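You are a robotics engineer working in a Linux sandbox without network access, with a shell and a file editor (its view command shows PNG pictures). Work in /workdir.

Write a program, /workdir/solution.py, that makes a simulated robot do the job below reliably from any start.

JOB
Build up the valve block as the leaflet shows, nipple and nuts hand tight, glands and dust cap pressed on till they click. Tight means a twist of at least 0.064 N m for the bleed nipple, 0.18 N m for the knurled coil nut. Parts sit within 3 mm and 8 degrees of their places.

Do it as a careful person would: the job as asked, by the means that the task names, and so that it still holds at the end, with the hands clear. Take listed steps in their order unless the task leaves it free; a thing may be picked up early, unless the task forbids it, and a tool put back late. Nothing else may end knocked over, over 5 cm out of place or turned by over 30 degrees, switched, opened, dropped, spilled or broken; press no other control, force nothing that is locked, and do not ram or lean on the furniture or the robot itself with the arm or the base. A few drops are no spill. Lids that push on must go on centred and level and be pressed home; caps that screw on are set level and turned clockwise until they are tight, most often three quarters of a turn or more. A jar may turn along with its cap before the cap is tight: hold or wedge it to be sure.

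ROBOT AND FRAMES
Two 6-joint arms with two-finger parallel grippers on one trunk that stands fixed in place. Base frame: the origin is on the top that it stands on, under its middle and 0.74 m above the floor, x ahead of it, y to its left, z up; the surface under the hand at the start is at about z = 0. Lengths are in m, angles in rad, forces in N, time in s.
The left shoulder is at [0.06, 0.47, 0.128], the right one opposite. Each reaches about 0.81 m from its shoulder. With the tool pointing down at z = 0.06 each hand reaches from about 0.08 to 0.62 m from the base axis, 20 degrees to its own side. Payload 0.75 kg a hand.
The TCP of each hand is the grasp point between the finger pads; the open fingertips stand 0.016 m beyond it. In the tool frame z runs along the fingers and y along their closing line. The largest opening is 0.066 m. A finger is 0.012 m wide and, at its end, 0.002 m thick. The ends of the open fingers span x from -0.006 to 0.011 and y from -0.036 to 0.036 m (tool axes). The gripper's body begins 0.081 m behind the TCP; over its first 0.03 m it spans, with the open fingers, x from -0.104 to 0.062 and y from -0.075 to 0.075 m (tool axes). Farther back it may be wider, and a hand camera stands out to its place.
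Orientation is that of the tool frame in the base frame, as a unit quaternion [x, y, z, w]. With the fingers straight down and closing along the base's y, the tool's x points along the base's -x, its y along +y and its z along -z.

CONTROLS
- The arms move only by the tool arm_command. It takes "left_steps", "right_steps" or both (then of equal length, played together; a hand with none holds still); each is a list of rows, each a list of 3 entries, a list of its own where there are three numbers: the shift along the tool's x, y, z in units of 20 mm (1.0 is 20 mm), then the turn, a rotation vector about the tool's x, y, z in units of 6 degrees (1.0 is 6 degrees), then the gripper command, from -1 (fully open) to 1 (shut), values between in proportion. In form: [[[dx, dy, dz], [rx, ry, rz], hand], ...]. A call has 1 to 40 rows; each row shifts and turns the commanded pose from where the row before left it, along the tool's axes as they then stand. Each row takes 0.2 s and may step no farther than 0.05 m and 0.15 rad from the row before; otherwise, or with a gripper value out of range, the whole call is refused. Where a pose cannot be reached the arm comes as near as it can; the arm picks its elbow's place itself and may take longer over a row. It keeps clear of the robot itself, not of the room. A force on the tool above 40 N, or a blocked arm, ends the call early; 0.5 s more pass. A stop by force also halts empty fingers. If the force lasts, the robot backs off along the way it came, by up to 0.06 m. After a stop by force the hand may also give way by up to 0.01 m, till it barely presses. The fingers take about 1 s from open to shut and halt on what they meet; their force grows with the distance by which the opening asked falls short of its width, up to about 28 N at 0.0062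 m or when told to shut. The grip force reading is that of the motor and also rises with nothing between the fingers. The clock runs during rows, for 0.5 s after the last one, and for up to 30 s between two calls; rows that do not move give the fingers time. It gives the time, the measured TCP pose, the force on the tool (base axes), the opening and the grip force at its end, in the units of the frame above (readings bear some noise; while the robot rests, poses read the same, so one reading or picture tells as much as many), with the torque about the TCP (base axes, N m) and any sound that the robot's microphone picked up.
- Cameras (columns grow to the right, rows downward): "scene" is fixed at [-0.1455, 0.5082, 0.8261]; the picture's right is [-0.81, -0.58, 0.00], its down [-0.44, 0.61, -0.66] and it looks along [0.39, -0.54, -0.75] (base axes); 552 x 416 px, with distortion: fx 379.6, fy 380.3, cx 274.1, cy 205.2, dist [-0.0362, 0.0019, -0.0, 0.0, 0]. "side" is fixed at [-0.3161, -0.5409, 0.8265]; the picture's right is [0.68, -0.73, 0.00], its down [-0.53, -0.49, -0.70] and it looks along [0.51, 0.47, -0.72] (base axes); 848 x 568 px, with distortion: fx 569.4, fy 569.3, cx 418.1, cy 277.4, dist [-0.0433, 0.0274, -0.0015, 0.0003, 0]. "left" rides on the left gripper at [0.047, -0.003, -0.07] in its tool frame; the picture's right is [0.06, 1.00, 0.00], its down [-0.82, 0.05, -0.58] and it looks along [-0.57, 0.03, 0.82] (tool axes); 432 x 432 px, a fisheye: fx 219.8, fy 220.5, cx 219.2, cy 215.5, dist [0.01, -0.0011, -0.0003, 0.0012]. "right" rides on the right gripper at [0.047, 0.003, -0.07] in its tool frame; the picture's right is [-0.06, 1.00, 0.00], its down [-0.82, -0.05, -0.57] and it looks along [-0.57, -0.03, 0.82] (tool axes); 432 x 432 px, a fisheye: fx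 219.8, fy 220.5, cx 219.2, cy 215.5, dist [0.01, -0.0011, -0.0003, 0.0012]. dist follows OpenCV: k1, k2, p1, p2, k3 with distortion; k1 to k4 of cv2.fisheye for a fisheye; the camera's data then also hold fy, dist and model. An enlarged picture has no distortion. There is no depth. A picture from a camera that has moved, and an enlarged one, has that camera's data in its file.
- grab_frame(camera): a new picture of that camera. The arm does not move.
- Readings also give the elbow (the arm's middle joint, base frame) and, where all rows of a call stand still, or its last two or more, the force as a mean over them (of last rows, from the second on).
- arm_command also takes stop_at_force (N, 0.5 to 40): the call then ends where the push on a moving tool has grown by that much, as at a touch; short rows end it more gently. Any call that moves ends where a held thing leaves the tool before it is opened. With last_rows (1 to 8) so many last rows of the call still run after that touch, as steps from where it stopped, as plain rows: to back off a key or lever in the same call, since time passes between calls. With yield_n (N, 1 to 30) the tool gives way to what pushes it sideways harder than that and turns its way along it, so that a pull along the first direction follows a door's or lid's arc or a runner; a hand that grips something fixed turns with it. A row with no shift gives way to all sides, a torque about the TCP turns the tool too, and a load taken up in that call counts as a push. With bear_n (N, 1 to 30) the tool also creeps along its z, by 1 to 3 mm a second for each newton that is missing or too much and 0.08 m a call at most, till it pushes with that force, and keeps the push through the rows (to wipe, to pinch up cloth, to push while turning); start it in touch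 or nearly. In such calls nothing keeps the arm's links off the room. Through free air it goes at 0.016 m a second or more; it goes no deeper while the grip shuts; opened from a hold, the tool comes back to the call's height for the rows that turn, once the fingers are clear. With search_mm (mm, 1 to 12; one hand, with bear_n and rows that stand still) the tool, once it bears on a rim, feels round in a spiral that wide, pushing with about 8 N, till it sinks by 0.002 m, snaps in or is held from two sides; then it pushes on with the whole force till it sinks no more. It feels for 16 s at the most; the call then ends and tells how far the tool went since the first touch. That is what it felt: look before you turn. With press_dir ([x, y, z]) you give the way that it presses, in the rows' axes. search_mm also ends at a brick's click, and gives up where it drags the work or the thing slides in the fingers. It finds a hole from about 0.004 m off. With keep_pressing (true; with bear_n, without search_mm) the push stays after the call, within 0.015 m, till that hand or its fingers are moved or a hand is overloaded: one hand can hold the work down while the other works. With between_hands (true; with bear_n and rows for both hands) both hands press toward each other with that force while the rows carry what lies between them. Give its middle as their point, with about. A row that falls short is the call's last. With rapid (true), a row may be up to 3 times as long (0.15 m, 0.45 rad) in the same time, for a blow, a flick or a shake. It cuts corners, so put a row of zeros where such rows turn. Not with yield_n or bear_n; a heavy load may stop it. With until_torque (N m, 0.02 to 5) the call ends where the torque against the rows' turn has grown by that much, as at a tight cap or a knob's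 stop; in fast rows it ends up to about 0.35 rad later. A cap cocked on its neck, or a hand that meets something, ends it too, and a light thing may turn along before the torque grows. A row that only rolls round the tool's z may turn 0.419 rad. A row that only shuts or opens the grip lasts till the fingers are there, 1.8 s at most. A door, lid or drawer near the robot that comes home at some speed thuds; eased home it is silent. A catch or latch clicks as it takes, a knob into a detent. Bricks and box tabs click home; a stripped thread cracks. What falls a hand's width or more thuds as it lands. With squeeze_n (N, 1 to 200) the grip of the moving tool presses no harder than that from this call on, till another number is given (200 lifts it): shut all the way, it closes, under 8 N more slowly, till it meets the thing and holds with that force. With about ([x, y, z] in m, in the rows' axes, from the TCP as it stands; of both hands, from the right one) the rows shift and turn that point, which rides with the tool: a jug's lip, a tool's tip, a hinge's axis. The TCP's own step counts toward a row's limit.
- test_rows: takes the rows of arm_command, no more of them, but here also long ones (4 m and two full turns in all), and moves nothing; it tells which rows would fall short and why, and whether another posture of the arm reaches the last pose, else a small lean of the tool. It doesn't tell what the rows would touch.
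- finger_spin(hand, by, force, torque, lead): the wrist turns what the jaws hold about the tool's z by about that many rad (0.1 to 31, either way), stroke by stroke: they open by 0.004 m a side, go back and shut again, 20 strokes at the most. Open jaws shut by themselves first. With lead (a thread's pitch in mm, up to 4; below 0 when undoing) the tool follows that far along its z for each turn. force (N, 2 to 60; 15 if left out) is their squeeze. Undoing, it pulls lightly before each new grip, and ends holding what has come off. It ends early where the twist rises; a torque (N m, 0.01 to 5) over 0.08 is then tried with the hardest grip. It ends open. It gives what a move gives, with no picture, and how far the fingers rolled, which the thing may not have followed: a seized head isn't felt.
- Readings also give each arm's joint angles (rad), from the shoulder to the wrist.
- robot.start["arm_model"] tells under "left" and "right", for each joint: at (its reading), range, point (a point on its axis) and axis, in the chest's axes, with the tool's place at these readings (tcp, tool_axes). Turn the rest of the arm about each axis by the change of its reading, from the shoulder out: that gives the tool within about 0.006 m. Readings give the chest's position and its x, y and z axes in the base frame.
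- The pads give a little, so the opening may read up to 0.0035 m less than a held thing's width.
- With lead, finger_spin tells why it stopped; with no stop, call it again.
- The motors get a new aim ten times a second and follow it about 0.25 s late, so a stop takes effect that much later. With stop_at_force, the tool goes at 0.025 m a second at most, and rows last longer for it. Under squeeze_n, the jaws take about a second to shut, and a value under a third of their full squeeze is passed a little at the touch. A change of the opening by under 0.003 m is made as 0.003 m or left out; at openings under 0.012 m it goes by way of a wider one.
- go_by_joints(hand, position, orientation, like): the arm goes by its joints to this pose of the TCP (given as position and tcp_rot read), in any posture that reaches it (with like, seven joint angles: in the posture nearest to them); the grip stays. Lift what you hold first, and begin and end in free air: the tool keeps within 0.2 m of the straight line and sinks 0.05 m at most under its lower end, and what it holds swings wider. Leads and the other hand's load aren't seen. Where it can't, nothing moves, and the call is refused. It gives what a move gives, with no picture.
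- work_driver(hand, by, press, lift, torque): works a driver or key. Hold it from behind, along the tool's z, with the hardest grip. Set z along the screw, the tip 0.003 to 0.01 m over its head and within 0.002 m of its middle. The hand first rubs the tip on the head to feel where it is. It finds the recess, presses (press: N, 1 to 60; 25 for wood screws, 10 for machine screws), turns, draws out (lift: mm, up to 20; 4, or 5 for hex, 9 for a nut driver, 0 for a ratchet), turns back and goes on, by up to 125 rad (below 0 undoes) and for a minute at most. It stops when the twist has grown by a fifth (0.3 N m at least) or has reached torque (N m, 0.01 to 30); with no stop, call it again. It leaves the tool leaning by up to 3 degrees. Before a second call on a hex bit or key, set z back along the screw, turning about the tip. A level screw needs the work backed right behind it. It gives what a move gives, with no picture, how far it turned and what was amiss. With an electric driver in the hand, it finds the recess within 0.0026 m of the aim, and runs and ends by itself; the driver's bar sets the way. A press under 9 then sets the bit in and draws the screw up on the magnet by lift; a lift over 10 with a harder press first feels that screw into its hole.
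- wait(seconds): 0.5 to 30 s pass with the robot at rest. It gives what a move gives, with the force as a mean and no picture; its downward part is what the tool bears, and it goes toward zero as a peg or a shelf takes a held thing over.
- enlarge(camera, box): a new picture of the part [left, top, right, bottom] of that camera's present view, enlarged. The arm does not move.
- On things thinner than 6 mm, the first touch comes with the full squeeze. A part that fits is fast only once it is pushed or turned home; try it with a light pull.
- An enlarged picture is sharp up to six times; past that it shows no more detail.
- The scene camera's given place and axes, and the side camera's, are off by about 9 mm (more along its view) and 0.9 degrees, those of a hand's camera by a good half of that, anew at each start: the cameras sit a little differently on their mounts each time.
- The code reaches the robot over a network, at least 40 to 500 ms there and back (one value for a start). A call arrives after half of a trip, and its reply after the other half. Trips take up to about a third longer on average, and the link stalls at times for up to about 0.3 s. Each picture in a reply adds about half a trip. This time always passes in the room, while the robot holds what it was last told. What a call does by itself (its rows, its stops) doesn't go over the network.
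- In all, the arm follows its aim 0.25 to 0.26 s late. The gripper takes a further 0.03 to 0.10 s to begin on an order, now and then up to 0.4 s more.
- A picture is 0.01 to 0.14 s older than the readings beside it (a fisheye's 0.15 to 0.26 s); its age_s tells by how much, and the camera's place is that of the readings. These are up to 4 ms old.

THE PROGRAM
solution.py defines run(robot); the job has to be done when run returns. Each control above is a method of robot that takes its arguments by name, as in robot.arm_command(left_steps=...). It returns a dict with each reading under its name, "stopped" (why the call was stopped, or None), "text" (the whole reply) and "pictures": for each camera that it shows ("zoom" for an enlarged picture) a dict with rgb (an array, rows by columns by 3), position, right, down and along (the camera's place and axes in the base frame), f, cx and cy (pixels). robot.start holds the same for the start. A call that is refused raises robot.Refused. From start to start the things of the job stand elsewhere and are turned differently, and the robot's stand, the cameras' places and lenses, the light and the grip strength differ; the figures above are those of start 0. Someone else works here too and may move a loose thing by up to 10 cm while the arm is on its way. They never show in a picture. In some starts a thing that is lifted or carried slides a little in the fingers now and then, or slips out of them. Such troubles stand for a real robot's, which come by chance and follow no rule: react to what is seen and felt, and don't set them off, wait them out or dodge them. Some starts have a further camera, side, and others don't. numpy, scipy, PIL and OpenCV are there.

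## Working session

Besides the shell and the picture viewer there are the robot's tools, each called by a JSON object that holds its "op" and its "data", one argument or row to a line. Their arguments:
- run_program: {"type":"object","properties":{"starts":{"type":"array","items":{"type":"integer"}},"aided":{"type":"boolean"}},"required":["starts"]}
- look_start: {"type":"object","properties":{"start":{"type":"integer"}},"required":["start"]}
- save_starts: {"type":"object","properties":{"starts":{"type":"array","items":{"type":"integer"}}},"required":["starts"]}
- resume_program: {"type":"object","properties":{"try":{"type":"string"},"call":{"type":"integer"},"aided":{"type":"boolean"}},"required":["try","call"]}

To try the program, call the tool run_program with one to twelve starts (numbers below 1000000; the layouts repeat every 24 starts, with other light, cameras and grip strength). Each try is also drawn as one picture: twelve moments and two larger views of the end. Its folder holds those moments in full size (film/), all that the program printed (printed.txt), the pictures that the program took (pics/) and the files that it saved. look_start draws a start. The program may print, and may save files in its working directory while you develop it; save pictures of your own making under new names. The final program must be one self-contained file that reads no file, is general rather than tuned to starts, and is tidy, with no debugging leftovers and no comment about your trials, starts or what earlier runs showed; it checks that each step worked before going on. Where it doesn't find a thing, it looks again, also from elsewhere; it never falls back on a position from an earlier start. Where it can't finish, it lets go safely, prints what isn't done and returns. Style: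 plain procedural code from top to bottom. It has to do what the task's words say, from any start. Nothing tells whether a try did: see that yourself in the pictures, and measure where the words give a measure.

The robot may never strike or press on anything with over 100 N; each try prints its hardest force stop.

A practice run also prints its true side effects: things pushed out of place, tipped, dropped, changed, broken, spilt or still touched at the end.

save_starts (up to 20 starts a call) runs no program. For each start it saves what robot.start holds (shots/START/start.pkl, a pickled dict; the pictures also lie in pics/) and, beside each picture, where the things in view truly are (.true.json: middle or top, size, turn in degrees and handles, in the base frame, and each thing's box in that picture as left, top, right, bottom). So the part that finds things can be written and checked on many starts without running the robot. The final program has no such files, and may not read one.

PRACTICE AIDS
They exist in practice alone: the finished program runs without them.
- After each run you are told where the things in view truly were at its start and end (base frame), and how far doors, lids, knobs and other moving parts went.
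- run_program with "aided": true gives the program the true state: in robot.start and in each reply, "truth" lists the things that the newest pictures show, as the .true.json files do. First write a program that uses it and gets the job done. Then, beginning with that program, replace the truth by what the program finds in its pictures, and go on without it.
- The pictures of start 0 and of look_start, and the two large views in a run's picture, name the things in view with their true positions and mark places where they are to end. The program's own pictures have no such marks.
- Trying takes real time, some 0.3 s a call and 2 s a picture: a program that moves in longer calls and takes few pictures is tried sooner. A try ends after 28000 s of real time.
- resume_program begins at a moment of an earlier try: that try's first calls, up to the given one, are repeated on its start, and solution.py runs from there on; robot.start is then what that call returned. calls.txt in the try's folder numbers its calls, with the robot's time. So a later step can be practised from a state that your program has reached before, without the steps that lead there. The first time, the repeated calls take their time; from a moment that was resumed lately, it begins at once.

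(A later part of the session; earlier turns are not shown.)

```bash
cd /workdir; ls runs; d=$(ls -d runs/* | tail -1); ls $d $d/pics | head -60; cat $d/printed.txt | cut -c1-420
```

```text
001_start0
004_start3
005_start0
runs/005_start0:
calls.txt
film
film.png
log.pkl
pics
printed.txt
solution.py

runs/005_start0/pics:
000_left.json
000_left.png
000_right.json
000_right.png
000_scene.json
000_scene.png
000_side.json
000_side.png
049_left.json
049_left.png
050_zoom.json
050_zoom.png
052_left.json
052_left.png
053_zoom.json
053_zoom.png
056_left.json
056_left.png
057_zoom.json
057_zoom.png
059_left.json
059_left.png
060_zoom.json
060_zoom.png
062_left.json
062_left.png
063_zoom.json
063_zoom.png
066_left.json
066_left.png
067_zoom.json
067_zoom.png
069_left.json
069_left.png
070_zoom.json
070_zoom.png
072_zoom.json
072_zoom.png
075_zoom.json
075_zoom.png
077_zoom.json
077_zoom.png
zero t=1.0 p=[0.2697 0.32   0.3532] err mm [0.1 0.1 0. ] deg [0. 0. 0.] F [-0.6, 0.1, -1.4] T [-0.02, -0.14, 0.03] open 0.0661 0.2 None
zero t=1.9 p=[0.2697 0.3201 0.3532] err mm [0.1 0.2 0. ] deg [0. 0. 0.] F [-0.7, 0.1, -0.6] T [-0.07, -0.11, 0.05] open 0.0661 0.0 None
clock: 1.9
left_position: [0.2697, 0.3201, 0.3532]
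left_tcp_rot: [0.0, 1.0, 0.004, -0.006]
left_force: [-0.7, 0.1, -0.6]
left_mean force: [-0.78, 0.25, -0.63]
left_wrist_torque: [-0.07, -0.11, 0.05]
left_opening: 0.0661
left_finger_force: 0.0
left_joint angles: [0.62, -0.243, 0.0, 1.405, 0.002, 1.995, 0.62]
left_elbow: [0.0481, 0.4781, 0.4339]
right_position: [0.3005, -0.4695, 0.325]
right_tcp_rot: [-0.002, 1.0, 0.0, -0.005]
right_force: [0.1, -0.7, 0.5]
right_mean force: [-0.2, -0.1, 0.52]
right_wrist_torque: [0.07, 0.05, 0.05]
right_opening: 0.0661
right_finger_force: 0.1
right_joint angles: [0.002, -0.333, 0.0, 1.587, 0.0, 1.901, -0.002]
right_elbow: [0.0179, -0.4701, 0.4309]
left joints allow a turn about the tool's z of: [3.665, -2.443]
chest position: [0.0, -0.0, 0.128]
chest axes: [[1.0, 0.0, 0.0], [0.0, 1.0, 0.0], [0.0, 0.0, 1.0]] [] 2.1159396171569824
go 1.8s t=3.9 p=[0.1999 0.1052 0.2174] err mm [-0.1  5.2 -2.6] deg [ 0.57  0.   -0.23] F [-2.9, 6.6, -2.9] T [0.09, 0.12, 0.01] open 0.0661 0.1 None
zero t=4.8 p=[0.2001 0.1043 0.2176] err mm [ 0.1  4.3 -2.4] deg [ 0.57  0.   -0.11] F [-2.5, 7.2, -3.1] T [0.11, 0.1, 0.0] open 0.0661 0.1 None
zero t=5.8 p=[0.2001 0.1041 0.2177] err mm [ 0.1  4.1 -2.3] deg [ 0.46  0.   -0.11] F [-2.5, 6.1, -3.2] T [0.13, 0.08, -0.02] open 0.0661 0.0 None
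go 1.3s t=6.5 p=[0.2003 0.1032 0.218 ] err mm [-0.7  3.2 -2. ] deg [ 0.34 -0.11 -0.11] F [-2.4, 6.7, -2.9] T [-0.03, 0.02, 0.0] open 0.0661 0.1 None
go 0.6s t=7.2 p=[0.2005 0.1029 0.2175] err mm [-1.5  2.9 -2.5] deg [ 0.46 -0.11 -0.11] F [-3.3, 7.7, -3.5] T [0.01, 0.08, 0.01] open 0.0661 0.0 None
go 0.6s t=8.0 p=[0.2013 0.1027 0.2177] err mm [-1.7  2.7 -2.3] deg [ 0.34 -0.11 -0.11] F [-3.3, 7.3, -3.3] T [-0.08, 0.02, -0.01] open 0.0661 0.1 None
go 0.5s t=8.7 p=[0.2025 0.1019 0.2183] err mm [-1.5  1.9 -1.7] deg [ 0.34 -0.11 -0.11] F [-3.2, 6.4, -3.0] T [-0.16, -0.01, -0.01] open 0.0661 0.0 None
go 0.7s t=9.5 p=[0.2029 0.1015 0.2184] err mm [-0.1  1.5 -1.6] deg [ 0.34 -0.11 -0.11] F [-2.6, 6.3, -3.5] T [-0.09, 0.02, 0.0] open 0.0661 0.0 None
go 0.7s t=10.2 p=[0.2029 0.1014 0.2184] err mm [ 0.9  1.4 -1.6] deg [ 0.34 -0.11 -0.11] F [-0.9, 4.3, -1.6] T [-0.01, 0.03, -0.02] open 0.0661 0.0 None
go 0.9s t=11.0 p=[0.2026 0.1015 0.2187] err mm [ 1.6  1.5 -1.3] deg [ 0.34 -0.11  0.  ] F [-1.9, 4.9, -1.6] T [-0.05, 0.05, -0.04] open 0.0661 0.0 None
go 1.2s t=11.7 p=[0.2019 0.1009 0.2186] err mm [ 1.9  0.9 -1.4] deg [ 0.34 -0.11  0.  ] F [0.4, -1.4, 1.6] T [0.03, 0.07, 0.01] open 0.0661 0.1 None
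go 0.7s t=12.5 p=[0.2009 0.1008 0.2187] err mm [ 1.9  0.8 -1.3] deg [ 0.34 -0.11  0.  ] F [0.8, -1.5, 0.4] T [0.05, 0.05, 0.02] open 0.0661 0.2 None
go 0.9s t=13.2 p=[0.1999 0.1002 0.2184] err mm [ 1.9  0.2 -1.6] deg [ 0.34 -0.23  0.  ] F [0.8, -0.8, 0.7] T [0.07, 0.05, -0.02] open 0.0661 0.1 None
go 0.7s t=14.0 p=[0.1999 0.1001 0.2184] err mm [ 0.9  0.1 -1.6] deg [ 0.34 -0.23  0.  ] F [-0.3, 0.9, -0.7] T [-0.01, 0.04, -0.03] open 0.0661 0.1 None
go 0.9s t=14.7 p=[0.1999 0.1001 0.2184] err mm [-0.1  0.1 -1.6] deg [ 0.34 -0.23  0.  ] F [-1.3, 3.2, -2.7] T [-0.02, 0.04, -0.01] open 0.0661 0.1 None
go 0.9s t=15.5 p=[0.2    0.1001 0.2185] err mm [ 0.  -0.9 -1.5] deg [ 0.34 -0.23 -0.11] F [-1.3, 2.8, -1.2] T [-0.05, 0.06, -0.01] open 0.0661 0.1 None
go 0.9s t=16.2 p=[0.2004 0.1004 0.2185] err mm [ 0.4 -1.6 -1.5] deg [ 0.34 -0.23 -0.11] F [0.8, -4.7, 2.8] T [0.09, 0.08, -0.01] open 0.0661 0.0 None
go 1.5s t=17.0 p=[0.2004 0.1004 0.2184] err mm [ 0.4 -2.6 -1.6] deg [ 0.34 -0.23 -0.11] F [1.9, -4.9, 2.2] T [0.06, 0.11, -0.01] open 0.0661 0.1 None
go 1.0s t=17.7 p=[0.2005 0.1014 0.2172] err mm [ 0.5 -2.6 -2.8] deg [ 0.46 -0.11 -0.11] F [1.7, -6.6, 3.2] T [0.13, 0.08, -0.01] open 0.0661 0.0 None
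go 1.0s t=18.5 p=[0.2005 0.1015 0.2172] err mm [ 0.5 -1.5 -2.8] deg [ 0.46 -0.11 -0.11] F [1.2, -4.5, 2.9] T [0.17, 0.1, 0.02] open 0.0661 0.0 None
go 0.7s t=19.2 p=[0.2005 0.1015 0.2171] err mm [ 0.5 -0.5 -2.9] deg [ 0.46 -0.11 -0.11] F [0.5, -1.1, 0.6] T [0.09, 0.08, 0.02] open 0.0661 0.1 None
go 0.6s t=20.0 p=[0.2006 0.1015 0.2172] err mm [ 0.6  0.5 -2.8] deg [ 0.46 -0.11 -0.11] F [-0.7, 2.3, -1.5] T [0.05, 0.04, -0.01] open 0.0661 0.1 None
go 0.6s t=20.7 p=[0.2006 0.1014 0.2173] err mm [ 0.6  1.4 -2.7] deg [ 0.46 -0.11 -0.11] F [-2.2, 6.4, -3.2] T [-0.05, 0.04, 0.04] open 0.0661 0.0 None
go 0.9s t=21.5 p=[0.2007 0.1013 0.2174] err mm [ 0.7  2.3 -2.6] deg [ 0.46 -0.11 -0.11] F [-2.1, 7.5, -3.8] T [-0.07, 0.02, -0.04] open 0.0661 0.0 None
go 1.3s t=22.2 p=[0.2011 0.0995 0.2179] err mm [ 1.1  1.5 -2.1] deg [ 0.34 -0.23  0.  ] F [-3.5, 6.5, -3.7] T [-0.19, -0.03, -0.02] open 0.0661 0.0 None
go 0.5s t=23.0 p=[0.2011 0.0994 0.2179] err mm [ 1.1  0.4 -2.1] deg [ 0.34 -0.23 -0.11] F [-1.6, 5.5, -1.8] T [-0.06, 0.01, -0.02] open 0.0661 0.0 None
go 0.7s t=23.7 p=[0.2011 0.0993 0.218 ] err mm [ 1.1 -0.7 -2. ] deg [ 0.34 -0.23 -0.11] F [0.1, 1.9, -0.7] T [-0.01, 0.06, 0.01] open 0.0661 0.0 None
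go 0.8s t=24.5 p=[0.2009 0.0999 0.218 ] err mm [ 0.9 -0.1 -3. ] deg [ 0.34 -0.11 -0.11] F [-1.5, 4.8, -3.1] T [-0.17, -0.02, 0.0] open 0.0661 0.1 None
go 0.7s t=25.2 p=[0.2009 0.0999 0.2181] err mm [ 0.9 -0.1 -3.9] deg [ 0.34 -0.11 -0.11] F [-1.2, 2.1, -1.7] T [-0.15, -0.01, -0.01] open 0.0661 0.1 None
go 0.9s t=26.0 p=[0.2011 0.1004 0.2182] err mm [ 1.1  0.4 -4.8] deg [ 0.57 -0.11 -0.11] F [-1.8, 4.0, -3.7] T [-0.13, -0.04, -0.02] open 0.0661 0.1 None
go 0.9s t=26.7 p=[0.2009 0.1008 0.2185] err mm [ 0.9  0.8 -5.5] deg [ 0.69  0.   -0.11] F [-1.5, 4.5, -4.0] T [-0.17, 0.01, -0.03] open 0.0661 0.1 None
go 1.5s t=27.5 p=[0.2009 0.1008 0.2187] err mm [ 0.9  0.8 -4.3] deg [ 0.69  0.   -0.11] F [0.2, 1.7, -1.5] T [-0.06, 0.03, -0.01] open 0.0661 0.0 None
go 0.7s t=28.2 p=[0.2007 0.1008 0.2189] err mm [ 0.7  0.8 -3.1] deg [ 0.69  0.   -0.11] F [1.0, -0.2, 0.3] T [0.14, 0.08, 0.01] open 0.0661 0.0 None
go 0.7s t=29.0 p=[0.2009 0.1003 0.2189] err mm [ 0.9  0.3 -2.1] deg [ 0.46 -0.11 -0.11] F [0.3, -1.9, 1.2] T [0.17, 0.08, -0.01] open 0.0661 0.1 None
go 0.8s t=29.7 p=[0.2013 0.0998 0.2188] err mm [ 1.3 -0.2 -1.2] deg [ 0.34 -0.23  0.  ] F [2.4, -4.0, 2.8] T [0.16, 0.1, -0.05] open 0.0661 0.0 None
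go 0.9s t=30.5 p=[0.2014 0.0993 0.2187] err mm [ 1.4 -0.7 -0.3] deg [ 0.23 -0.23  0.  ] F [2.0, -3.1, 1.8] T [0.18, 0.08, -0.04] open 0.0661 0.1 None
go 0.8s t=31.2 p=[0.2014 0.0994 0.2186] err mm [ 1.4 -0.6  0.6] deg [ 0.23 -0.23  0.  ] F [2.0, -4.2, 2.0] T [0.12, 0.09, 0.0] open 0.0661 0.2 None
go 0.6s t=32.0 p=[0.2013 0.0994 0.2185] err mm [ 1.3 -0.6 -0.5] deg [ 0.23 -0.23 -0.11] F [2.4, -3.8, 3.8] T [0.15, 0.09, 0.0] open 0.0661 0.1 None
go 1.4s t=32.7 p=[0.2013 0.0995 0.2185] err mm [ 1.3 -0.5 -1.5] deg [ 0.23 -0.23 -0.11] F [0.6, -0.6, -1.4] T [-0.14, -0.02, 0.01] open 0.0661 0.1 None
go 1.5s t=34.3 p=[0.1918 0.0213 0.1957] err mm [ 1.8  1.3 -4.3] deg [ 0.46 -0.23 -0.23] F [-1.9, 9.7, -3.7] T [-0.19, 0.01, -0.04] open 0.0661 0.1 None
pics 2.1 1.35 times; it has an f, cx and cy of its own {'position': array([0.144 , 0.0178, 0.2658]), 'right': array([-0.056 ,  0.9985,  0.0067]), 'down': array([0.8149, 0.0418, 0.5782]), 'along': array([ 0.577 ,  0.0377, -0.8159]), 'f': 296.3, 'cx': 223.9, 'cy': 379.6, 'age_s': 0.167} (432, 432, 3) ['stopped', 'text', '1.35 times; it has an f, cx and cy of its own', 'pictures']
go 1.4s t=35.8 p=[0.1923 0.0185 0.1429] err mm [ 2.3 -1.5  2.9] deg [-0.23 -0.34 -0.11] F [-0.6, -1.4, 4.2] T [0.15, 0.09, 0.01] open 0.0661 0.0 None
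pics 2.1 1.35 times; it has an f, cx and cy of its own {'position': array([0.1445, 0.0153, 0.2129]), 'right': array([-0.0569,  0.9984, -0.0027]), 'down': array([0.8132, 0.048 , 0.5799]), 'along': array([ 0.5792,  0.0308, -0.8147]), 'f': 296.3, 'cx': 223.9, 'cy': 379.6, 'age_s': 0.181} (432, 432, 3) ['stopped', 'text', '1.35 times; it has an f, cx and cy of its own', 'pictures']
go 2.1s t=38.1 p=[0.1924 0.0189 0.1412] err mm [ 2.4 -1.1  1.2] deg [-0.07 -0.47  0.3 ] F [0.1, -0.9, 2.0] T [-0.11, 0.01, 0.03] open 0.0661 0.0 None
pics 2.7 1.35 times; it has an f, cx and cy of its own {'position': array([0.1568, 0.0505, 0.2113]), 'right': array([0.6715, 0.7409, 0.005 ]), 'down': array([ 0.602 , -0.5496,  0.5792]), 'along': array([ 0.4319, -0.3859, -0.8151]), 'f': 296.3, 'cx': 223.9, 'cy': 379.6, 'age_s': 0.173} (432, 432, 3) ['stopped', 'text', '1.35 times; it has an f, cx and cy of its own', 'pictures']
go 2.4s t=40.4 p=[0.1927 0.0194 0.1403] err mm [ 2.7 -0.6  0.3] deg [ 0.16 -0.49  0.28] F [-0.7, 2.5, 0.1] T [-0.15, 0.01, -0.02] open 0.0661 0.0 None
pics 2.3 1.35 times; it has an f, cx and cy of its own {'position': array([0.1891, 0.0659, 0.2107]), 'right': array([0.998 , 0.0635, 0.0087]), 'down': array([ 0.0471, -0.8187,  0.5722]), 'along': array([ 0.0435, -0.5706, -0.8201]), 'f': 296.3, 'cx': 223.9, 'cy': 379.6, 'age_s': 0.184} (432, 432, 3) ['stopped', 'text', '1.35 times; it has an f, cx and cy of its own', 'pictures']
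go 1.8s t=42.7 p=[0.192  0.0199 0.1908] err mm [ 2.  -0.1 -9.2] deg [ 1.17 -0.16  0.07] F [-0.4, 3.9, -4.1] T [-0.13, -0.11, 0.02] open 0.0661 0.0 None
pics 2.5 1.35 times; it has an f, cx and cy of its own {'position': array([0.2249, 0.0523, 0.2619]), 'right': array([ 0.7189, -0.695 , -0.0136]), 'down': array([-0.57  , -0.6007,  0.5605]), 'along': array([-0.3976, -0.3952, -0.8281]), 'f': 296.3, 'cx': 223.9, 'cy': 379.6, 'age_s': 0.186} (432, 432, 3) ['stopped', 'text', '1.35 times; it has an f, cx and cy of its own', 'pictures']
go 3.2s t=46.4 p=[0.1921 0.0189 0.1594] err mm [ 2.1 -1.1 19.4] deg [ 0.44 -0.73 64.78] F [1.3, -5.6, 3.0] T [0.16, -0.02, 0.04] open 0.0661 0.1 None
pics 2.9 1.35 times; it has an f, cx and cy of its own {'position': array([ 0.2111, -0.0255,  0.2293]), 'right': array([-0.9136, -0.4065, -0.0107]), 'down': array([-0.3364,  0.7405,  0.5818]), 'along': array([-0.2285,  0.5352, -0.8133]), 'f': 296.3, 'cx': 223.9, 'cy': 379.6, 'age_s': 0.158} (432, 432, 3) ['stopped', 'text', '1.35 times; it has an f, cx and cy of its own', 'pictures']
go 2.2s t=48.8 p=[0.1909 0.0189 0.1561] err mm [ 0.9 -1.1 16.1] deg [ 0.43 -0.6  64.39] F [0.2, -2.2, 0.3] T [0.02, 0.07, 0.0] open 0.0661 0.1 None
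pics 2.6 1.35 times; it has an f, cx and cy of its own {'position': array([ 2.344e-01, -1.000e-04,  2.268e-01]), 'right': array([-0.3807, -0.9246, -0.0135]), 'down': array([-0.7601,  0.3045,  0.574 ]), 'along': array([-0.5267,  0.2289, -0.8187]), 'f': 296.3, 'cx': 223.9, 'cy': 379.6, 'age_s': 0.159} (432, 432, 3) ['stopped', 'text', '1.35 times; it has an f, cx and cy of its own', 'pictures']
go 1.9s t=51.2 p=[0.1905 0.0198 0.1566] err mm [ 0.5 -0.2 16.6] deg [ 0.77 -0.77 64.61] F [-0.2, 1.1, -0.9] T [0.1, 0.08, -0.02] open 0.0329 0.0 None
go 2.2s t=53.2 p=[0.1906 0.0197 0.1569] err mm [ 0.6 -0.3 16.9] deg [ 0.77 -0.77 64.61] F [-0.5, 1.2, -1.0] T [-0.03, 0.03, 0.01] open 0.0160 0.0 None
go 2.0s t=55.2 p=[0.1906 0.0196 0.157 ] err mm [ 0.6 -0.4 17. ] deg [ 0.68 -0.68 64.61] F [-0.2, 0.1, 0.3] T [0.16, 0.07, 0.02] open 0.0000 21.9 None
```

```bash
cd /workdir; cat > dev/mont.py <<'EOF'
import sys, cv2, numpy as np
def mont(files, cols, size=None, out='v/a.png'):
    ims=[cv2.imread(f) if isinstance(f,str) else f for f in files]
    if size is None: size=ims[0].shape[1]
    h=int(ims[0].shape[0]*size/ims[0].shape[1])
    ims=[cv2.resize(i,(size,h),interpolation=cv2.INTER_AREA) for i in ims]
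    for f,i in zip(files,ims):
        if isinstance(f,str): cv2.putText(i,f.split('/')[-1][:-4],(3,12),0,0.4,(0,255,255),1)
    while len(ims)%cols: ims.append(np.zeros_like(ims[0]))
    cv2.imwrite(out,np.vstack([np.hstack(ims[i:i+cols]) for i in range(0,len(ims),cols)]))
if __name__=='__main__':
    mont(sys.argv[3:],int(sys.argv[1]),int(sys.argv[2]))
EOF
p=runs/005_start0/pics; python3 dev/mont.py 3 432 $p/049_left.png $p/050_zoom.png $p/052_left.png $p/053_zoom.png $p/060_zoom.png $p/077_zoom.png
```

```text
(no output)
```

View /workdir/v/a.png

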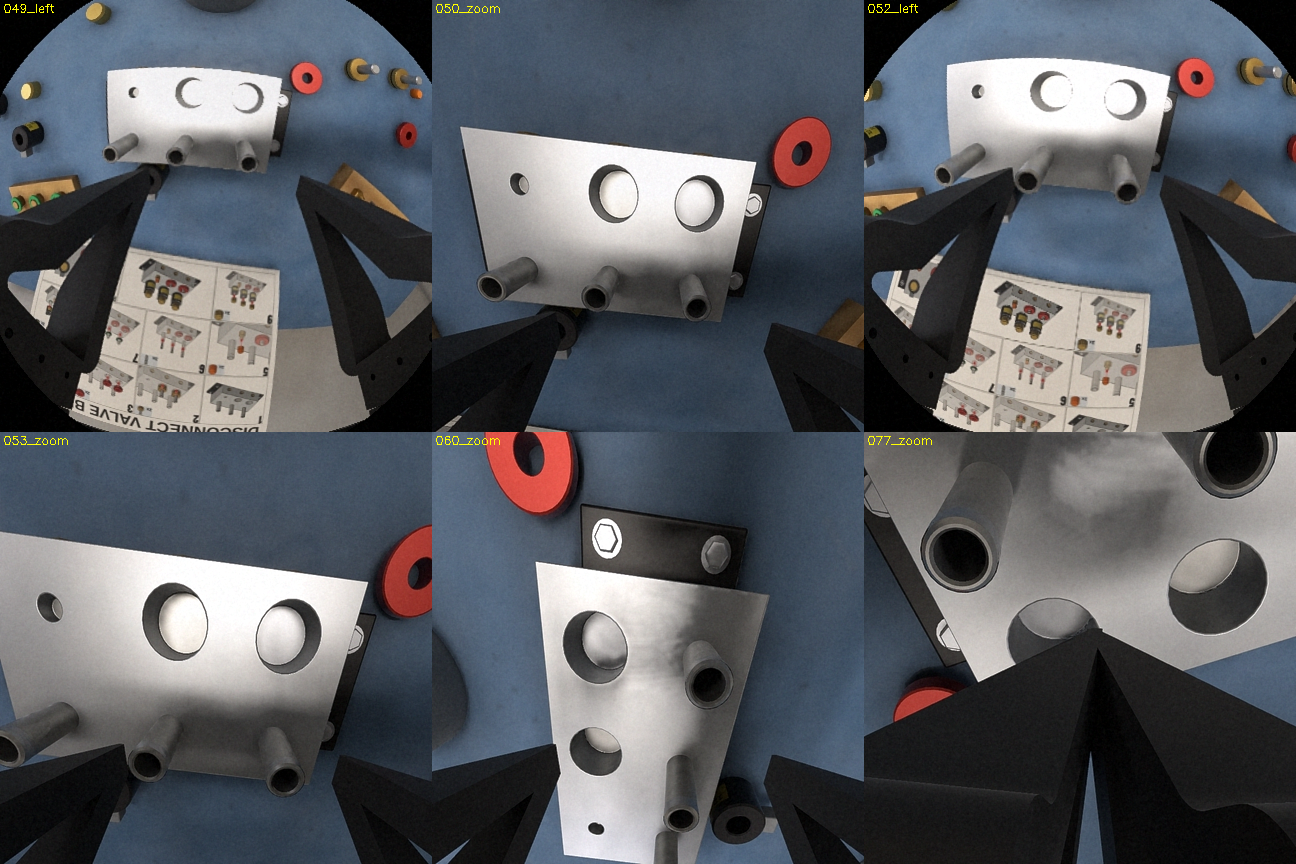

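```bash
cd /workdir; cat > t3.py <<'EOF'
import json, numpy as np
from scipy.optimize import least_squares
from scipy.spatial.transform import Rotation as Rot
c=json.load(open('runs/001_start0/pics/006_zoom.json'))
R=np.array([c['right'],c['down'],c['along']]).T; p=np.array(c['position'])
def ray(u,v): return R@np.array([(u-c['cx'])/c['f'],(v-c['cy'])/c['f'],1])
def at(u,v,z): d=ray(u,v); return p+d*(z-p[2])/d[2]
print('gland',at(137,233,0.017),'coil',at(591,217,0.04))
def height(b,t,z0):
    P=at(*b,z0)
    f=lambda z: np.linalg.norm(at(*t,z[0])[:2]-P[:2])
    return least_squares(f,[z0+0.04]).x
H=height((471,465),(472,402),0.0)[0]; print('H',H)
pts={'c_left':(201,211),'c_front':(472,402),'c_right':(620,278),'A':(282,213),'B':(365,271),'N':(457,336),'t1':(356,155),'t2':(445,215),'t3':(538,277)}
P={k:at(*v,H) for k,v in pts.items()}
ex=P['c_front']-P['c_left']; L=np.linalg.norm(ex); ex/=L; ey=np.cross([0,0,1],ex); o=(P['c_left']+P['c_right'])/2
print(L,o,np.degrees(np.arctan2(ex[1],ex[0])))
for k in P: print(k,np.round([(P[k]-o)@ex*1000,(P[k]-o)@ey*1000],1))
print(height((445,215),(441,133),H),height((538,277),(537,195),H))
for k,v in {'pl1':(527,490),'pl2':(649,383)}.items():
    q=at(*v,0.003); print(k,np.round([(q-o)@ex*1000,(q-o)@ey*1000],1))
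# pole
import pickle
EOF
python3 t3.py
```

```text
gland [0.10771279 0.11459409 0.017     ] coil [ 0.24670695 -0.05165676  0.04      ]
H 0.044434458134528544
0.17172758476297031 [ 0.17346134 -0.00410968  0.04443446] -88.66529874452466
c_left [-86.6 -48.7]
c_front [ 85.1 -48.7]
c_right [86.6 48.7]
A [-57.4 -24.6]
B [ -2.9 -24.9]
N [ 54.8 -25.6]
t1 [-58.5  25.5]
t2 [ 0.3 24.8]
t3 [58.4 24.5]
[0.09787118] [0.09796348]
pl1 [113.5 -45.1]
pl2 [114.9  37.3]
```

```bash
cd /workdir; cat > dev/base1.py <<'EOF'
import numpy as np, time, pickle, cv2
from scipy.spatial.transform import Rotation as Rot
LOG=[]
J=[0,1,3,4,5,6]
ARM={}
def rot(v): return cv2.Rodrigues(np.asarray(v,float))[0]
def rotvec(R): return Rot.from_matrix(R).as_rotvec()
def frame(R,p):
    T=np.eye(4); T[:3,:3]=R; T[:3,3]=p; return T
def inv(T): return frame(T[:3,:3].T,-T[:3,:3].T@T[:3,3])
def down(p,yaw): return frame(rot([0,0,yaw])@np.diag([-1.,1,-1]),p)
def read(r,h): return frame(Rot.from_quat(r[h+'_tcp_rot']).as_matrix(),r[h+'_position'])
def setup(start):
    for h in ('left','right'):
        m=start['arm_model'][h]; o=np.array(start['chest position'])
        ax=np.array(m['axis'])[J]; ax/=np.linalg.norm(ax,axis=1)[:,None]
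        u,_,vt=np.linalg.svd(np.array(m['tool_axes']).T)
        a=dict(q0=np.array(m['at'])[J],axis=ax,point=np.array(m['point'])[J]+o,T0=frame(u@vt,np.array(m['tcp'])+o))
        a['q']=a['q0'].copy(); a['qc']=a['q0'].copy(); a['grip']=-1.; ARM[h]=a
def fk(h,q):
    a=ARM[h]; T=np.eye(4); ax=[];pt=[]
    for i in range(6):
        ax.append(T[:3,:3]@a['axis'][i]); pt.append(T[:3,:3]@a['point'][i]+T[:3,3])
        R=rot(a['axis'][i]*(q[i]-a['q0'][i])); T=T@frame(R,a['point'][i]-R@a['point'][i])
    T=T@a['T0']; ax=np.array(ax); pt=np.array(pt)
    return T,np.vstack([np.cross(ax,T[:3,3]-pt).T,ax.T])
def ik(h,T,q):
    q=np.array(q,float)
    for _ in range(40):
        F,Jc=fk(h,q); e=np.r_[T[:3,3]-F[:3,3],rotvec(T[:3,:3]@F[:3,:3].T)]
        d=np.linalg.solve(Jc.T@Jc+1e-7*np.eye(6),Jc.T@e); q+=d*min(1,0.4/max(np.abs(d).max(),1e-9))
        if np.abs(d).max()<1e-6: break
    return q
def yaw_of(h,q): return (q[0]-q[5])*(-1 if h=='left' else 1)
def rows_through(h,qs,grip):
    a=ARM[h]; T=fk(h,a['qc'])[0]; rows=[]
    for q in qs:
        N=fk(h,q)[0]; D=inv(T)@N; T=N
        rows.append([(D[:3,3]/0.02).tolist(),(rotvec(D[:3,:3])/np.radians(6)).tolist(),float(grip)])
    return rows
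def play(robot,h,qs,grip=None,tag='',**k):
    a=ARM[h]
    if grip is not None: a['grip']=grip
    for i in range(0,len(qs),40):
        part=qs[i:i+40]
        r=robot.arm_command(**{h+'_steps':rows_through(h,part,a['grip'])},**k)
        a['qc']=np.array(part[-1]); a['q']=ik(h,read(r,h),np.array(r[h+'_joint angles'])[J]); a['r']=r
        LOG.append(dict(kind='move',h=h,tag=tag,qs=np.array(part),q=a['q'].copy(),r={x:y for x,y in r.items() if x!='pictures'},k=k))
        if r['stopped']: print('STOP',tag,r['stopped']); break
    return r
def line(h,p,yaw,step=0.04,turn=0.14,q=None):
    q=ARM[h]['qc'] if q is None else q
    T=fk(h,q)[0]; y0=yaw_of(h,q); p0=T[:3,3]; p=np.array(p,float)
    lean=rotvec(T[:3,:3]@down(p0,y0)[:3,:3].T)
    n=max(1,int(np.ceil(max(np.linalg.norm(p-p0)/step,(abs(yaw-y0)+np.linalg.norm(lean))/turn))))
    qs=[]
    for s in np.arange(1,n+1)/n:
        N=down(p0+(p-p0)*s,y0+(yaw-y0)*s); N[:3,:3]=rot(lean*(1-s))@N[:3,:3]
        q=ik(h,N,q); qs.append(q)
    return qs
def snap(robot,h,box=None,tag=''):
    r=robot.grab_frame(camera=h) if box is None else robot.enlarge(camera=h,box=[int(b) for b in box])
    p=list(r['pictures'].values())[0]
    LOG.append(dict(kind='pic',h=h,tag=tag,pic=p,q=ARM[h]['q'].copy(),qc=ARM[h]['qc'].copy(),r={x:y for x,y in ARM[h].get('r',{}).items() if x!='pictures'},box=box))
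    return p
def dump(robot):
    pickle.dump(dict(log=LOG,start=robot.start),open('log.pkl','wb'))
EOF
cat dev/base1.py > solution.py; cat >> solution.py <<'EOF'
def run(robot):
    setup(robot.start); rng=np.random.default_rng(0)
    try:
      for h,s in (('left',1),('right',-1)):
        a=ARM[h]
        play(robot,h,line(h,[0.22,0.25*s,0.25],0))
        for g in (-1,-0.5,0,0.4,0.7,1):
            play(robot,h,[a['qc']]*5,g)
            if h=='left' or g in (-1,0,1):
                snap(robot,h,None,'fing'); snap(robot,h,[130,120,310,300],'fing')
        a['grip']=-1
        for i in range(16):
            yaw=(-s*[0,0.7,1.4,2.1,2.8,3.3,2.4,1.6,0.8,0,-0.7,-1.4,-0.5,0.5,1.5,0.5][i])
            p=np.array([0.18,0,rng.uniform(0.15,0.22)])+rot([0,0,yaw])@[0.03,0,0]+np.r_[rng.uniform(-0.02,0.02,2),0]
            qs=line(h,p,yaw); play(robot,h,qs+[qs[-1]]*2,tag='cal')
            snap(robot,h,[95,20,345,270],'cal')
        play(robot,h,line(h,[0.19,0.03*s,0.16],0))
        q0=a['qc'].copy()
        for i in range(25):
            play(robot,h,[q0+rng.normal(0,1,6)*[0.015,0.015,0.015,0.02,0.02,0.02]]*2,tag='rand')
        for i in range(6):
            q1=q0+rng.normal(0,1,6)*0.02
            play(robot,h,[q1]*2,tag='rand')
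            amp=np.array([0.010,0.010,0.010,0.012,0.012,0.012])
            rep=1+i%2
            play(robot,h,[q1+amp*f*(-1)**k for k,f in enumerate(np.linspace(1.5,0.3,10)) for _ in range(rep)]+[q1],tag='degauss%d'%rep)
        play(robot,h,line(h,[0.25,0.4*s,0.3],0))
    finally:
        dump(robot)
EOF
```

```text
(no output)
```

{"op": "run_program", "data": {
  "starts": [0,6]
}}

```text
start 0: the program ran to its end; ended at 211 s after 174 calls; force stops 0; side effects: none; picture: runs/006_start0/film.png
truly, at the start (base frame, m): piston middle [0.083, 0.174, 0.025], turned -103.0 degrees; piston middle [0.069, 0.245, 0.025], turned -79.0 degrees; valve plunger middle [0.283, 0.318, 0.035], turned -111.0 degrees; coil seal middle [0.295, -0.215, 0.033], turned -83.0 degrees; solenoid coil middle [0.255, -0.061, 0.02], turned -88.0 degrees; valve plunger middle [0.269, 0.281, 0.035], turned -111.0 degrees; coil seal middle [0.302, -0.27, 0.033], turned -83.0 degrees; solenoid coil middle [0.199, -0.264, 0.02], turned -93.0 degrees; valve plunger middle [0.254, 0.243, 0.035], turned -111.0 degrees; coil seal middle [0.308, -0.326, 0.033], turned -83.0 degrees; solenoid coil middle [0.14, -0.347, 0.02], turned -58.0 degrees; piston gland middle [0.115, 0.108, 0.009], turned -82.0 degrees; piston gland middle [0.141, 0.284, 0.009], turned -67.0 degrees; bleed nipple middle [0.24, 0.206, 0.037], turned -111.0 degrees; dust cap middle [0.076, 0.287, 0.008], turned -119.0 degrees; knurled coil nut middle [0.128, -0.256, 0.011], turned -117.0 degrees
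truly, at the end (base frame, m): piston middle [0.083, 0.174, 0.025], turned -103.0 degrees; piston middle [0.069, 0.245, 0.025], turned -79.0 degrees; valve plunger middle [0.283, 0.318, 0.035], turned -111.0 degrees; coil seal middle [0.295, -0.215, 0.033], turned -83.0 degrees; solenoid coil middle [0.255, -0.061, 0.02], turned -88.0 degrees; valve plunger middle [0.269, 0.281, 0.035], turned -111.0 degrees; coil seal middle [0.302, -0.27, 0.033], turned -83.0 degrees; solenoid coil middle [0.199, -0.264, 0.02], turned -93.0 degrees; valve plunger middle [0.254, 0.243, 0.035], turned -111.0 degrees; coil seal middle [0.308, -0.326, 0.033], turned -83.0 degrees; solenoid coil middle [0.14, -0.347, 0.02], turned -58.0 degrees; piston gland middle [0.115, 0.108, 0.009], turned -82.0 degrees; piston gland middle [0.141, 0.284, 0.009], turned -67.0 degrees; bleed nipple middle [0.24, 0.206, 0.037], turned -111.0 degrees; dust cap middle [0.076, 0.287, 0.008], turned -119.0 degrees; knurled coil nut middle [0.128, -0.256, 0.011], turned -117.0 degrees

start 6: the program ran to its end; ended at 253 s after 174 calls; force stops 0; side effects: none; picture: runs/006_start6/film.png
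truly, at the start (base frame, m): piston middle [-0.002, 0.152, 0.025], turned -97.0 degrees; piston middle [0.065, 0.208, 0.025], turned -110.0 degrees; valve plunger middle [0.325, 0.195, 0.035], turned -89.0 degrees; coil seal middle [0.335, -0.148, 0.033], turned -99.0 degrees; solenoid coil middle [0.116, -0.145, 0.02], turned -126.0 degrees; valve plunger middle [0.326, 0.155, 0.035], turned -89.0 degrees; coil seal middle [0.327, -0.204, 0.033], turned -99.0 degrees; solenoid coil middle [0.204, -0.202, 0.02], turned -99.0 degrees; valve plunger middle [0.326, 0.115, 0.035], turned -89.0 degrees; coil seal middle [0.319, -0.259, 0.033], turned -99.0 degrees; solenoid coil middle [0.196, -0.28, 0.02], turned -89.0 degrees; piston gland middle [0.24, 0.137, 0.009], turned -56.0 degrees; piston gland middle [0.15, 0.163, 0.009], turned -60.0 degrees; bleed nipple middle [0.327, 0.075, 0.037], turned -89.0 degrees; dust cap middle [-0.003, 0.295, 0.008], turned -86.0 degrees; knurled coil nut middle [0.06, -0.06, 0.011], turned -75.0 degrees
truly, at the end (base frame, m): piston middle [-0.002, 0.152, 0.025], turned -97.0 degrees; piston middle [0.065, 0.208, 0.025], turned -110.0 degrees; valve plunger middle [0.325, 0.195, 0.035], turned -89.0 degrees; coil seal middle [0.335, -0.148, 0.033], turned -99.0 degrees; solenoid coil middle [0.116, -0.145, 0.02], turned -126.0 degrees; valve plunger middle [0.326, 0.155, 0.035], turned -89.0 degrees; coil seal middle [0.327, -0.204, 0.033], turned -99.0 degrees; solenoid coil middle [0.204, -0.202, 0.02], turned -99.0 degrees; valve plunger middle [0.326, 0.115, 0.035], turned -89.0 degrees; coil seal middle [0.319, -0.259, 0.033], turned -99.0 degrees; solenoid coil middle [0.196, -0.28, 0.02], turned -89.0 degrees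; piston gland middle [0.24, 0.137, 0.009], turned -56.0 degrees; piston gland middle [0.15, 0.163, 0.009], turned -60.0 degrees; bleed nipple middle [0.327, 0.075, 0.037], turned -89.0 degrees; dust cap middle [-0.003, 0.295, 0.008], turned -86.0 degrees; knurled coil nut middle [0.06, -0.06, 0.011], turned -75.0 degrees
```

```bash
cd /workdir; ls runs; du -sh runs/*; df -h . | tail -1
```

```text
001_start0
004_start3
005_start0
006_start0
006_start6
11M	runs/001_start0
1.5M	runs/004_start3
23M	runs/005_start0
50M	runs/006_start0
48M	runs/006_start6
/dev/vda        252G  1.6G   80G   2% /
```

```bash
cd /workdir; ls -l --time-style=full-iso runs/006_start*/{log.pkl,film.png,solution.py} | cut -c24-; cat > t4.py <<'EOF'
exec(open('dev/base1.py').read())
import matplotlib; matplotlib.use('Agg'); import matplotlib.pyplot as plt
EOF
python3 t4.py; cat > t4.py <<'EOF'
exec(open('dev/base1.py').read())
np.set_printoptions(precision=1,suppress=True,linewidth=200)
for run in ('006_start0','006_start6'):
  D=pickle.load(open(f'runs/{run}/log.pkl','rb')); setup(D['start'])
  for h in ('left','right'):
    L=[l for l in D['log'] if l['kind']=='move' and l['h']==h]
    dq=np.array([l['q']-np.array(l['r'][h+'_joint angles'])[J] for l in L])*1000
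    print(run,h,'ik-read mean',dq.mean(0),'std',dq.std(0))
    E=np.array([l['qs'][-1]-l['q'] for l in L])*1000
    tau=np.array([fk(h,l['q'])[1].T@np.r_[l['r'].get(h+'_mean force',l['r'][h+'_force']),l['r'][h+'_wrist_torque']] for l in L])
    for tag in ('cal','rand','degauss1','degauss2'):
        m=np.array([l['tag']==tag for l in L]); print('  ',tag,'mean',E[m].mean(0),'std',E[m].std(0),'max',np.abs(E[m]-E[m].mean(0)).max(0))
    m=np.array([l['tag']!='' for l in L])
    print('   K',np.array([np.polyfit(E[m,j]/1000,tau[m,j],1)[0] for j in range(6)]),np.array([np.corrcoef(E[m,j],tau[m,j])[0,1]*100 for j in range(6)]))
    if run=='006_start0' and h=='left':
        for i,l in enumerate(L):
            if l['tag'] in('rand','degauss1','degauss2') and i>38: print(l['tag'],(l['qs'][-1]-L[i-1]['qs'][-1])*1000,E[i],tau[i]*10)
EOF
python3 t4.py
```

```text
t  1160950 1970-01-01 00:00:00.000000000 +0000 runs/006_start0/film.png
t 31578709 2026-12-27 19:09:12.629170442 +0000 runs/006_start0/log.pkl
t     4738 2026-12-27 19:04:36.982348415 +0000 runs/006_start0/solution.py
t  1306306 1970-01-01 00:00:00.000000000 +0000 runs/006_start6/film.png
t 31578377 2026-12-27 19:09:52.173171887 +0000 runs/006_start6/log.pkl
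t     4738 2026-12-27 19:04:41.453160531 +0000 runs/006_start6/solution.py
006_start0 left ik-read mean [-0.1  0.1 -0.3  0.2  0.3 -0.1] std [0.6 0.9 1.6 1.  1.5 1. ]
   cal mean [ -1.2 -22.4  11.4   7.8  -8.   -1.2] std [ 2.5 10.9  8.8  1.6  3.1  4.1] max [ 5.1 16.1 23.1  3.8  7.5  9.8]
   rand mean [ -1.1 -13.2   1.5   7.9  -5.2  -1.6] std [ 2.5 10.8  7.8  2.7  5.3  3.5] max [ 4.9 16.5 15.3  5.9  9.6 10.6]
   degauss1 mean [-0.4 -9.7  2.9  6.6 -5.8  0.5] std [0.6 0.4 2.6 0.7 1.1 2.2] max [0.7 0.5 3.7 0.9 1.5 2.9]
   degauss2 mean [ -2.6 -13.8   3.3   9.5  -3.9  -3. ] std [0.7 3.6 0.7 0.9 0.3 2.7] max [0.9 5.  0.9 1.1 0.5 3.7]
   K [ -14.1   10.4 -160.2  -18.    41.3   -1.7] [-13.3  13.2 -66.7 -32.   12.4 -28.6]
rand [-40.9  -1.4   5.3 -12.4 -20.6 -15.3] [  0.1  -1.    9.6   6.5 -11.8  -2.5] [ 3.4 -8.7 -8.4  2.  -0.7  0.2]
rand [ 40.3 -23.8 -33.6 -10.7 -23.5  13.9] [ -1.5 -23.7  -4.3   5.9 -13.5  -1.4] [ 2.8 15.3  8.   1.6 -0.4 -0. ]
rand [ -9.1   6.6  15.8  -8.   15.8 -51.3] [ -2.6 -18.2   5.2   3.1  -0.9  -1.3] [  5.4  -3.9 -25.8   3.  -19.2   0.5]
rand [  8.8  -2.8  -5.  -37.8  10.5  23.8] [  2.5 -19.4  -1.9   4.3  -1.5  -0.8] [-1.4  9.9  1.7  0.1 -5.   0.1]
rand [-12.5  -2.   45.   47.   -8.5 -23.8] [ -3.5 -21.4  15.    7.8  -9.5  -2.2] [  1.5  -5.6 -27.1  -0.3 -18.5  -0.3]
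rand [ 32.7  17.3 -11.2   1.9  16.6  37.2] [-2.9 -2.5  0.9  9.3  4.4 -3.1] [ 2.1 -2.2 -2.8  1.5 -1.7 -0.2]
rand [-15.5 -16.  -38.1  19.6 -57.  -12.2] [ -4.  -19.5  -3.2   9.8 -10.1  -8.7] [ 3.3 12.2 11.3  0.8  4.1  0.1]
rand [-12.3 -13.4  31.3 -24.6  30.   15.2] [ -1.4 -27.5   9.7   5.4  -0.9   1.1] [ -4.8  -3.9 -25.9  -1.6 -19.6  -0.2]
rand [ -4.1  36.5  -3.9  -5.5 -30.1 -36.6] [-4.6  3.2  0.8  7.4 -3.3 -5.7] [-0.5 -9.9 -7.4  0.2  0.2 -0. ]
rand [ 23.5 -21.6  -9.5  42.4  13.2  14.4] [  0.5 -19.7  -1.    9.4  -8.5  -0.9] [ 1.8 14.5 14.8  0.1  3.6 -0. ]
rand [-25.8  12.5  -9.  -45.1  -6.5  26.3] [ 2.7 -7.2 -5.6  3.3 -9.9  9. ] [ 5.9 12.  21.5  3.  12.4 -0.1]
degauss1 [0. 0. 0. 0. 0. 0.] [ 0.3 -9.8  5.   5.8 -4.8  0.3] [ 0.1  0.  -0.3 -0.6 -1.5  0.2]
rand [ 25.6 -21.3  16.5 -13.6  22.7  13. ] [  1.3 -26.1   9.7   6.4  -3.    1.3] [ -1.6   1.2 -24.3  -0.4 -21.1   0.1]
degauss2 [0. 0. 0. 0. 0. 0.] [ -1.7 -10.9   2.5  10.6  -3.8  -1.9] [-2.2 -3.5 -4.  -1.3 -1.4 -0.2]
rand [-13.4  55.7 -19.   37.5   5.5 -16.2] [ -6.    1.5 -12.3  11.7   0.1  -5.4] [ 0.6  4.5 18.8  0.  13.6 -0.2]
degauss1 [0. 0. 0. 0. 0. 0.] [-1.2 -9.2  4.6  7.5 -5.3 -2.1] [ 2.1  0.6 -0.1  1.2  0.   0.2]
rand [ -2.9 -57.4  -1.6  49.7   2.4 -51.6] [ -3.5 -25.8   2.5   8.6  -6.6  -2.9] [  2.3  11.9  -5.5   0.2 -10.9  -0.1]
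degauss2 [0. 0. 0. 0. 0. 0.] [ -2.8 -18.9   3.2   9.4  -3.5  -0.4] [  2.3   1.4 -12.6   0.8  -9.7  -0.4]
rand [-12.8  24.8   7.4 -34.1  21.6  37.3] [-2.7  1.5  8.   5.9  1.4 -1. ] [  4.9 -10.3 -12.1   2.7  -5.   -0.1]
degauss1 [0. 0. 0. 0. 0. 0.] [ -0.4 -10.2  -0.8   6.5  -7.3   3.4] [-4.6  8.6  9.8 -2.1  4.2  0.1]
rand [  3.5 -33.7  -4.  -56.7   4.   34.9] [  2.1 -26.   -5.2   6.3  -1.9  -1.6] [-0.3 13.8  4.7  0.3 -3.8 -0.2]
degauss2 [0. 0. 0. 0. 0. 0.] [ -3.3 -11.8   4.2   8.5  -4.4  -6.7] [ 1.3 -2.6  0.2  0.   0.3  0.2]
006_start0 right ik-read mean [-0.3 -0.3 -0.1  0.1  0.1 -0.3] std [0.8 1.1 1.6 0.9 1.4 1.2]
   cal mean [ -1.5 -23.1   3.2  11.9  -4.8  -1. ] std [ 1.9 12.4  9.   1.6  6.5  3.9] max [ 3.6 21.8 16.7  3.2 11.4  8.3]
   rand mean [ -3.3 -18.6  -2.3  11.9  -2.1  -4.6] std [ 1.9 11.7  8.1  3.4  6.   3.6] max [ 3.9 20.7 18.1  7.3 15.2  8.1]
   degauss1 mean [ -3.2 -15.6  -2.1  11.2   0.4  -3.2] std [1.1 1.4 2.7 0.7 1.3 0.7] max [1.4 1.9 3.5 1.  1.9 0.9]
   degauss2 mean [ -1.6 -17.7  -2.4  13.9  -2.   -5.3] std [0.6 3.4 3.8 2.  1.9 1.9] max [0.7 4.4 5.2 2.8 2.6 2.6]
   K [-31.3   6.6 -99.1  -6.  -86.7  -1.6] [-28.2   8.6 -38.3 -15.4 -31.4 -25.7]
006_start6 left ik-read mean [ 0.3 -0.1 -0.7 -0.   0.8  0.5] std [0.8 1.2 2.1 0.9 1.5 1. ]
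   cal mean [ -3.5 -13.2  -1.4  10.1  -1.1   0.5] std [ 5.7 13.4 12.6  3.6  7.  12.5] max [20.2 20.1 28.1 13.4 13.3 45.4]
   rand mean [-1.6 -9.4 -3.8  9.8 -1.6 -3.8] std [ 2.4 11.1  7.3  2.7  4.1  3.5] max [ 5.3 20.2 14.5  6.5  9.   6.4]
   degauss1 mean [-1.7 -3.9 -2.8  8.6 -1.1 -3.6] std [1.7 1.6 1.1 1.7 1.1 0.8] max [2.4 2.2 1.6 2.5 1.5 1.1]
   degauss2 mean [ -2.7 -10.2  -0.2   9.6   0.2  -6.6] std [0.4 2.6 4.6 2.  2.4 1. ] max [0.5 3.6 5.8 2.5 3.1 1.3]
   K [ -50.5    6.5 -185.4  -30.4   89.    -5.7] [-67.5   7.4 -78.  -69.5  29.1 -87. ]
006_start6 right ik-read mean [ 0.3 -0.3  0.1 -0.   0.1  0.2] std [0.8 0.8 1.4 1.1 1.2 1.1]
   cal mean [-2.8 -5.3 -1.9  7.6  1.1 -1.6] std [ 2.2 14.2 10.   1.7  5.6  4.4] max [ 3.9 21.8 20.2  5.6 12.   8.3]
   rand mean [-3.3 -3.4 -4.   6.1  2.3 -4.1] std [ 2.6 11.7  7.5  3.6  4.6  3.8] max [ 6.2 15.8 17.7  7.6  8.4  8.9]
   degauss1 mean [-2.3 -0.3 -5.   5.9  1.1 -1.7] std [0.1 3.2 3.  0.9 3.8 1.2] max [0.2 4.4 4.1 1.3 5.3 1.6]
   degauss2 mean [-3.6 -2.8 -4.8  9.   2.1 -3.4] std [1.3 1.4 1.7 1.4 1.9 1.5] max [1.8 1.8 2.2 1.8 2.7 2.1]
   K [ -10.     4.1 -199.    -7.    27.3   -3.3] [-10.7   5.5 -72.5 -20.3   7.9 -54.3]Traceback (most recent call last):
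  File "/workdir/t4.py", line 2, in <module>
    import matplotlib; matplotlib.use('Agg'); import matplotlib.pyplot as plt
    ^^^^^^^^^^^^^^^^^
ModuleNotFoundError: No module named 'matplotlib'
```

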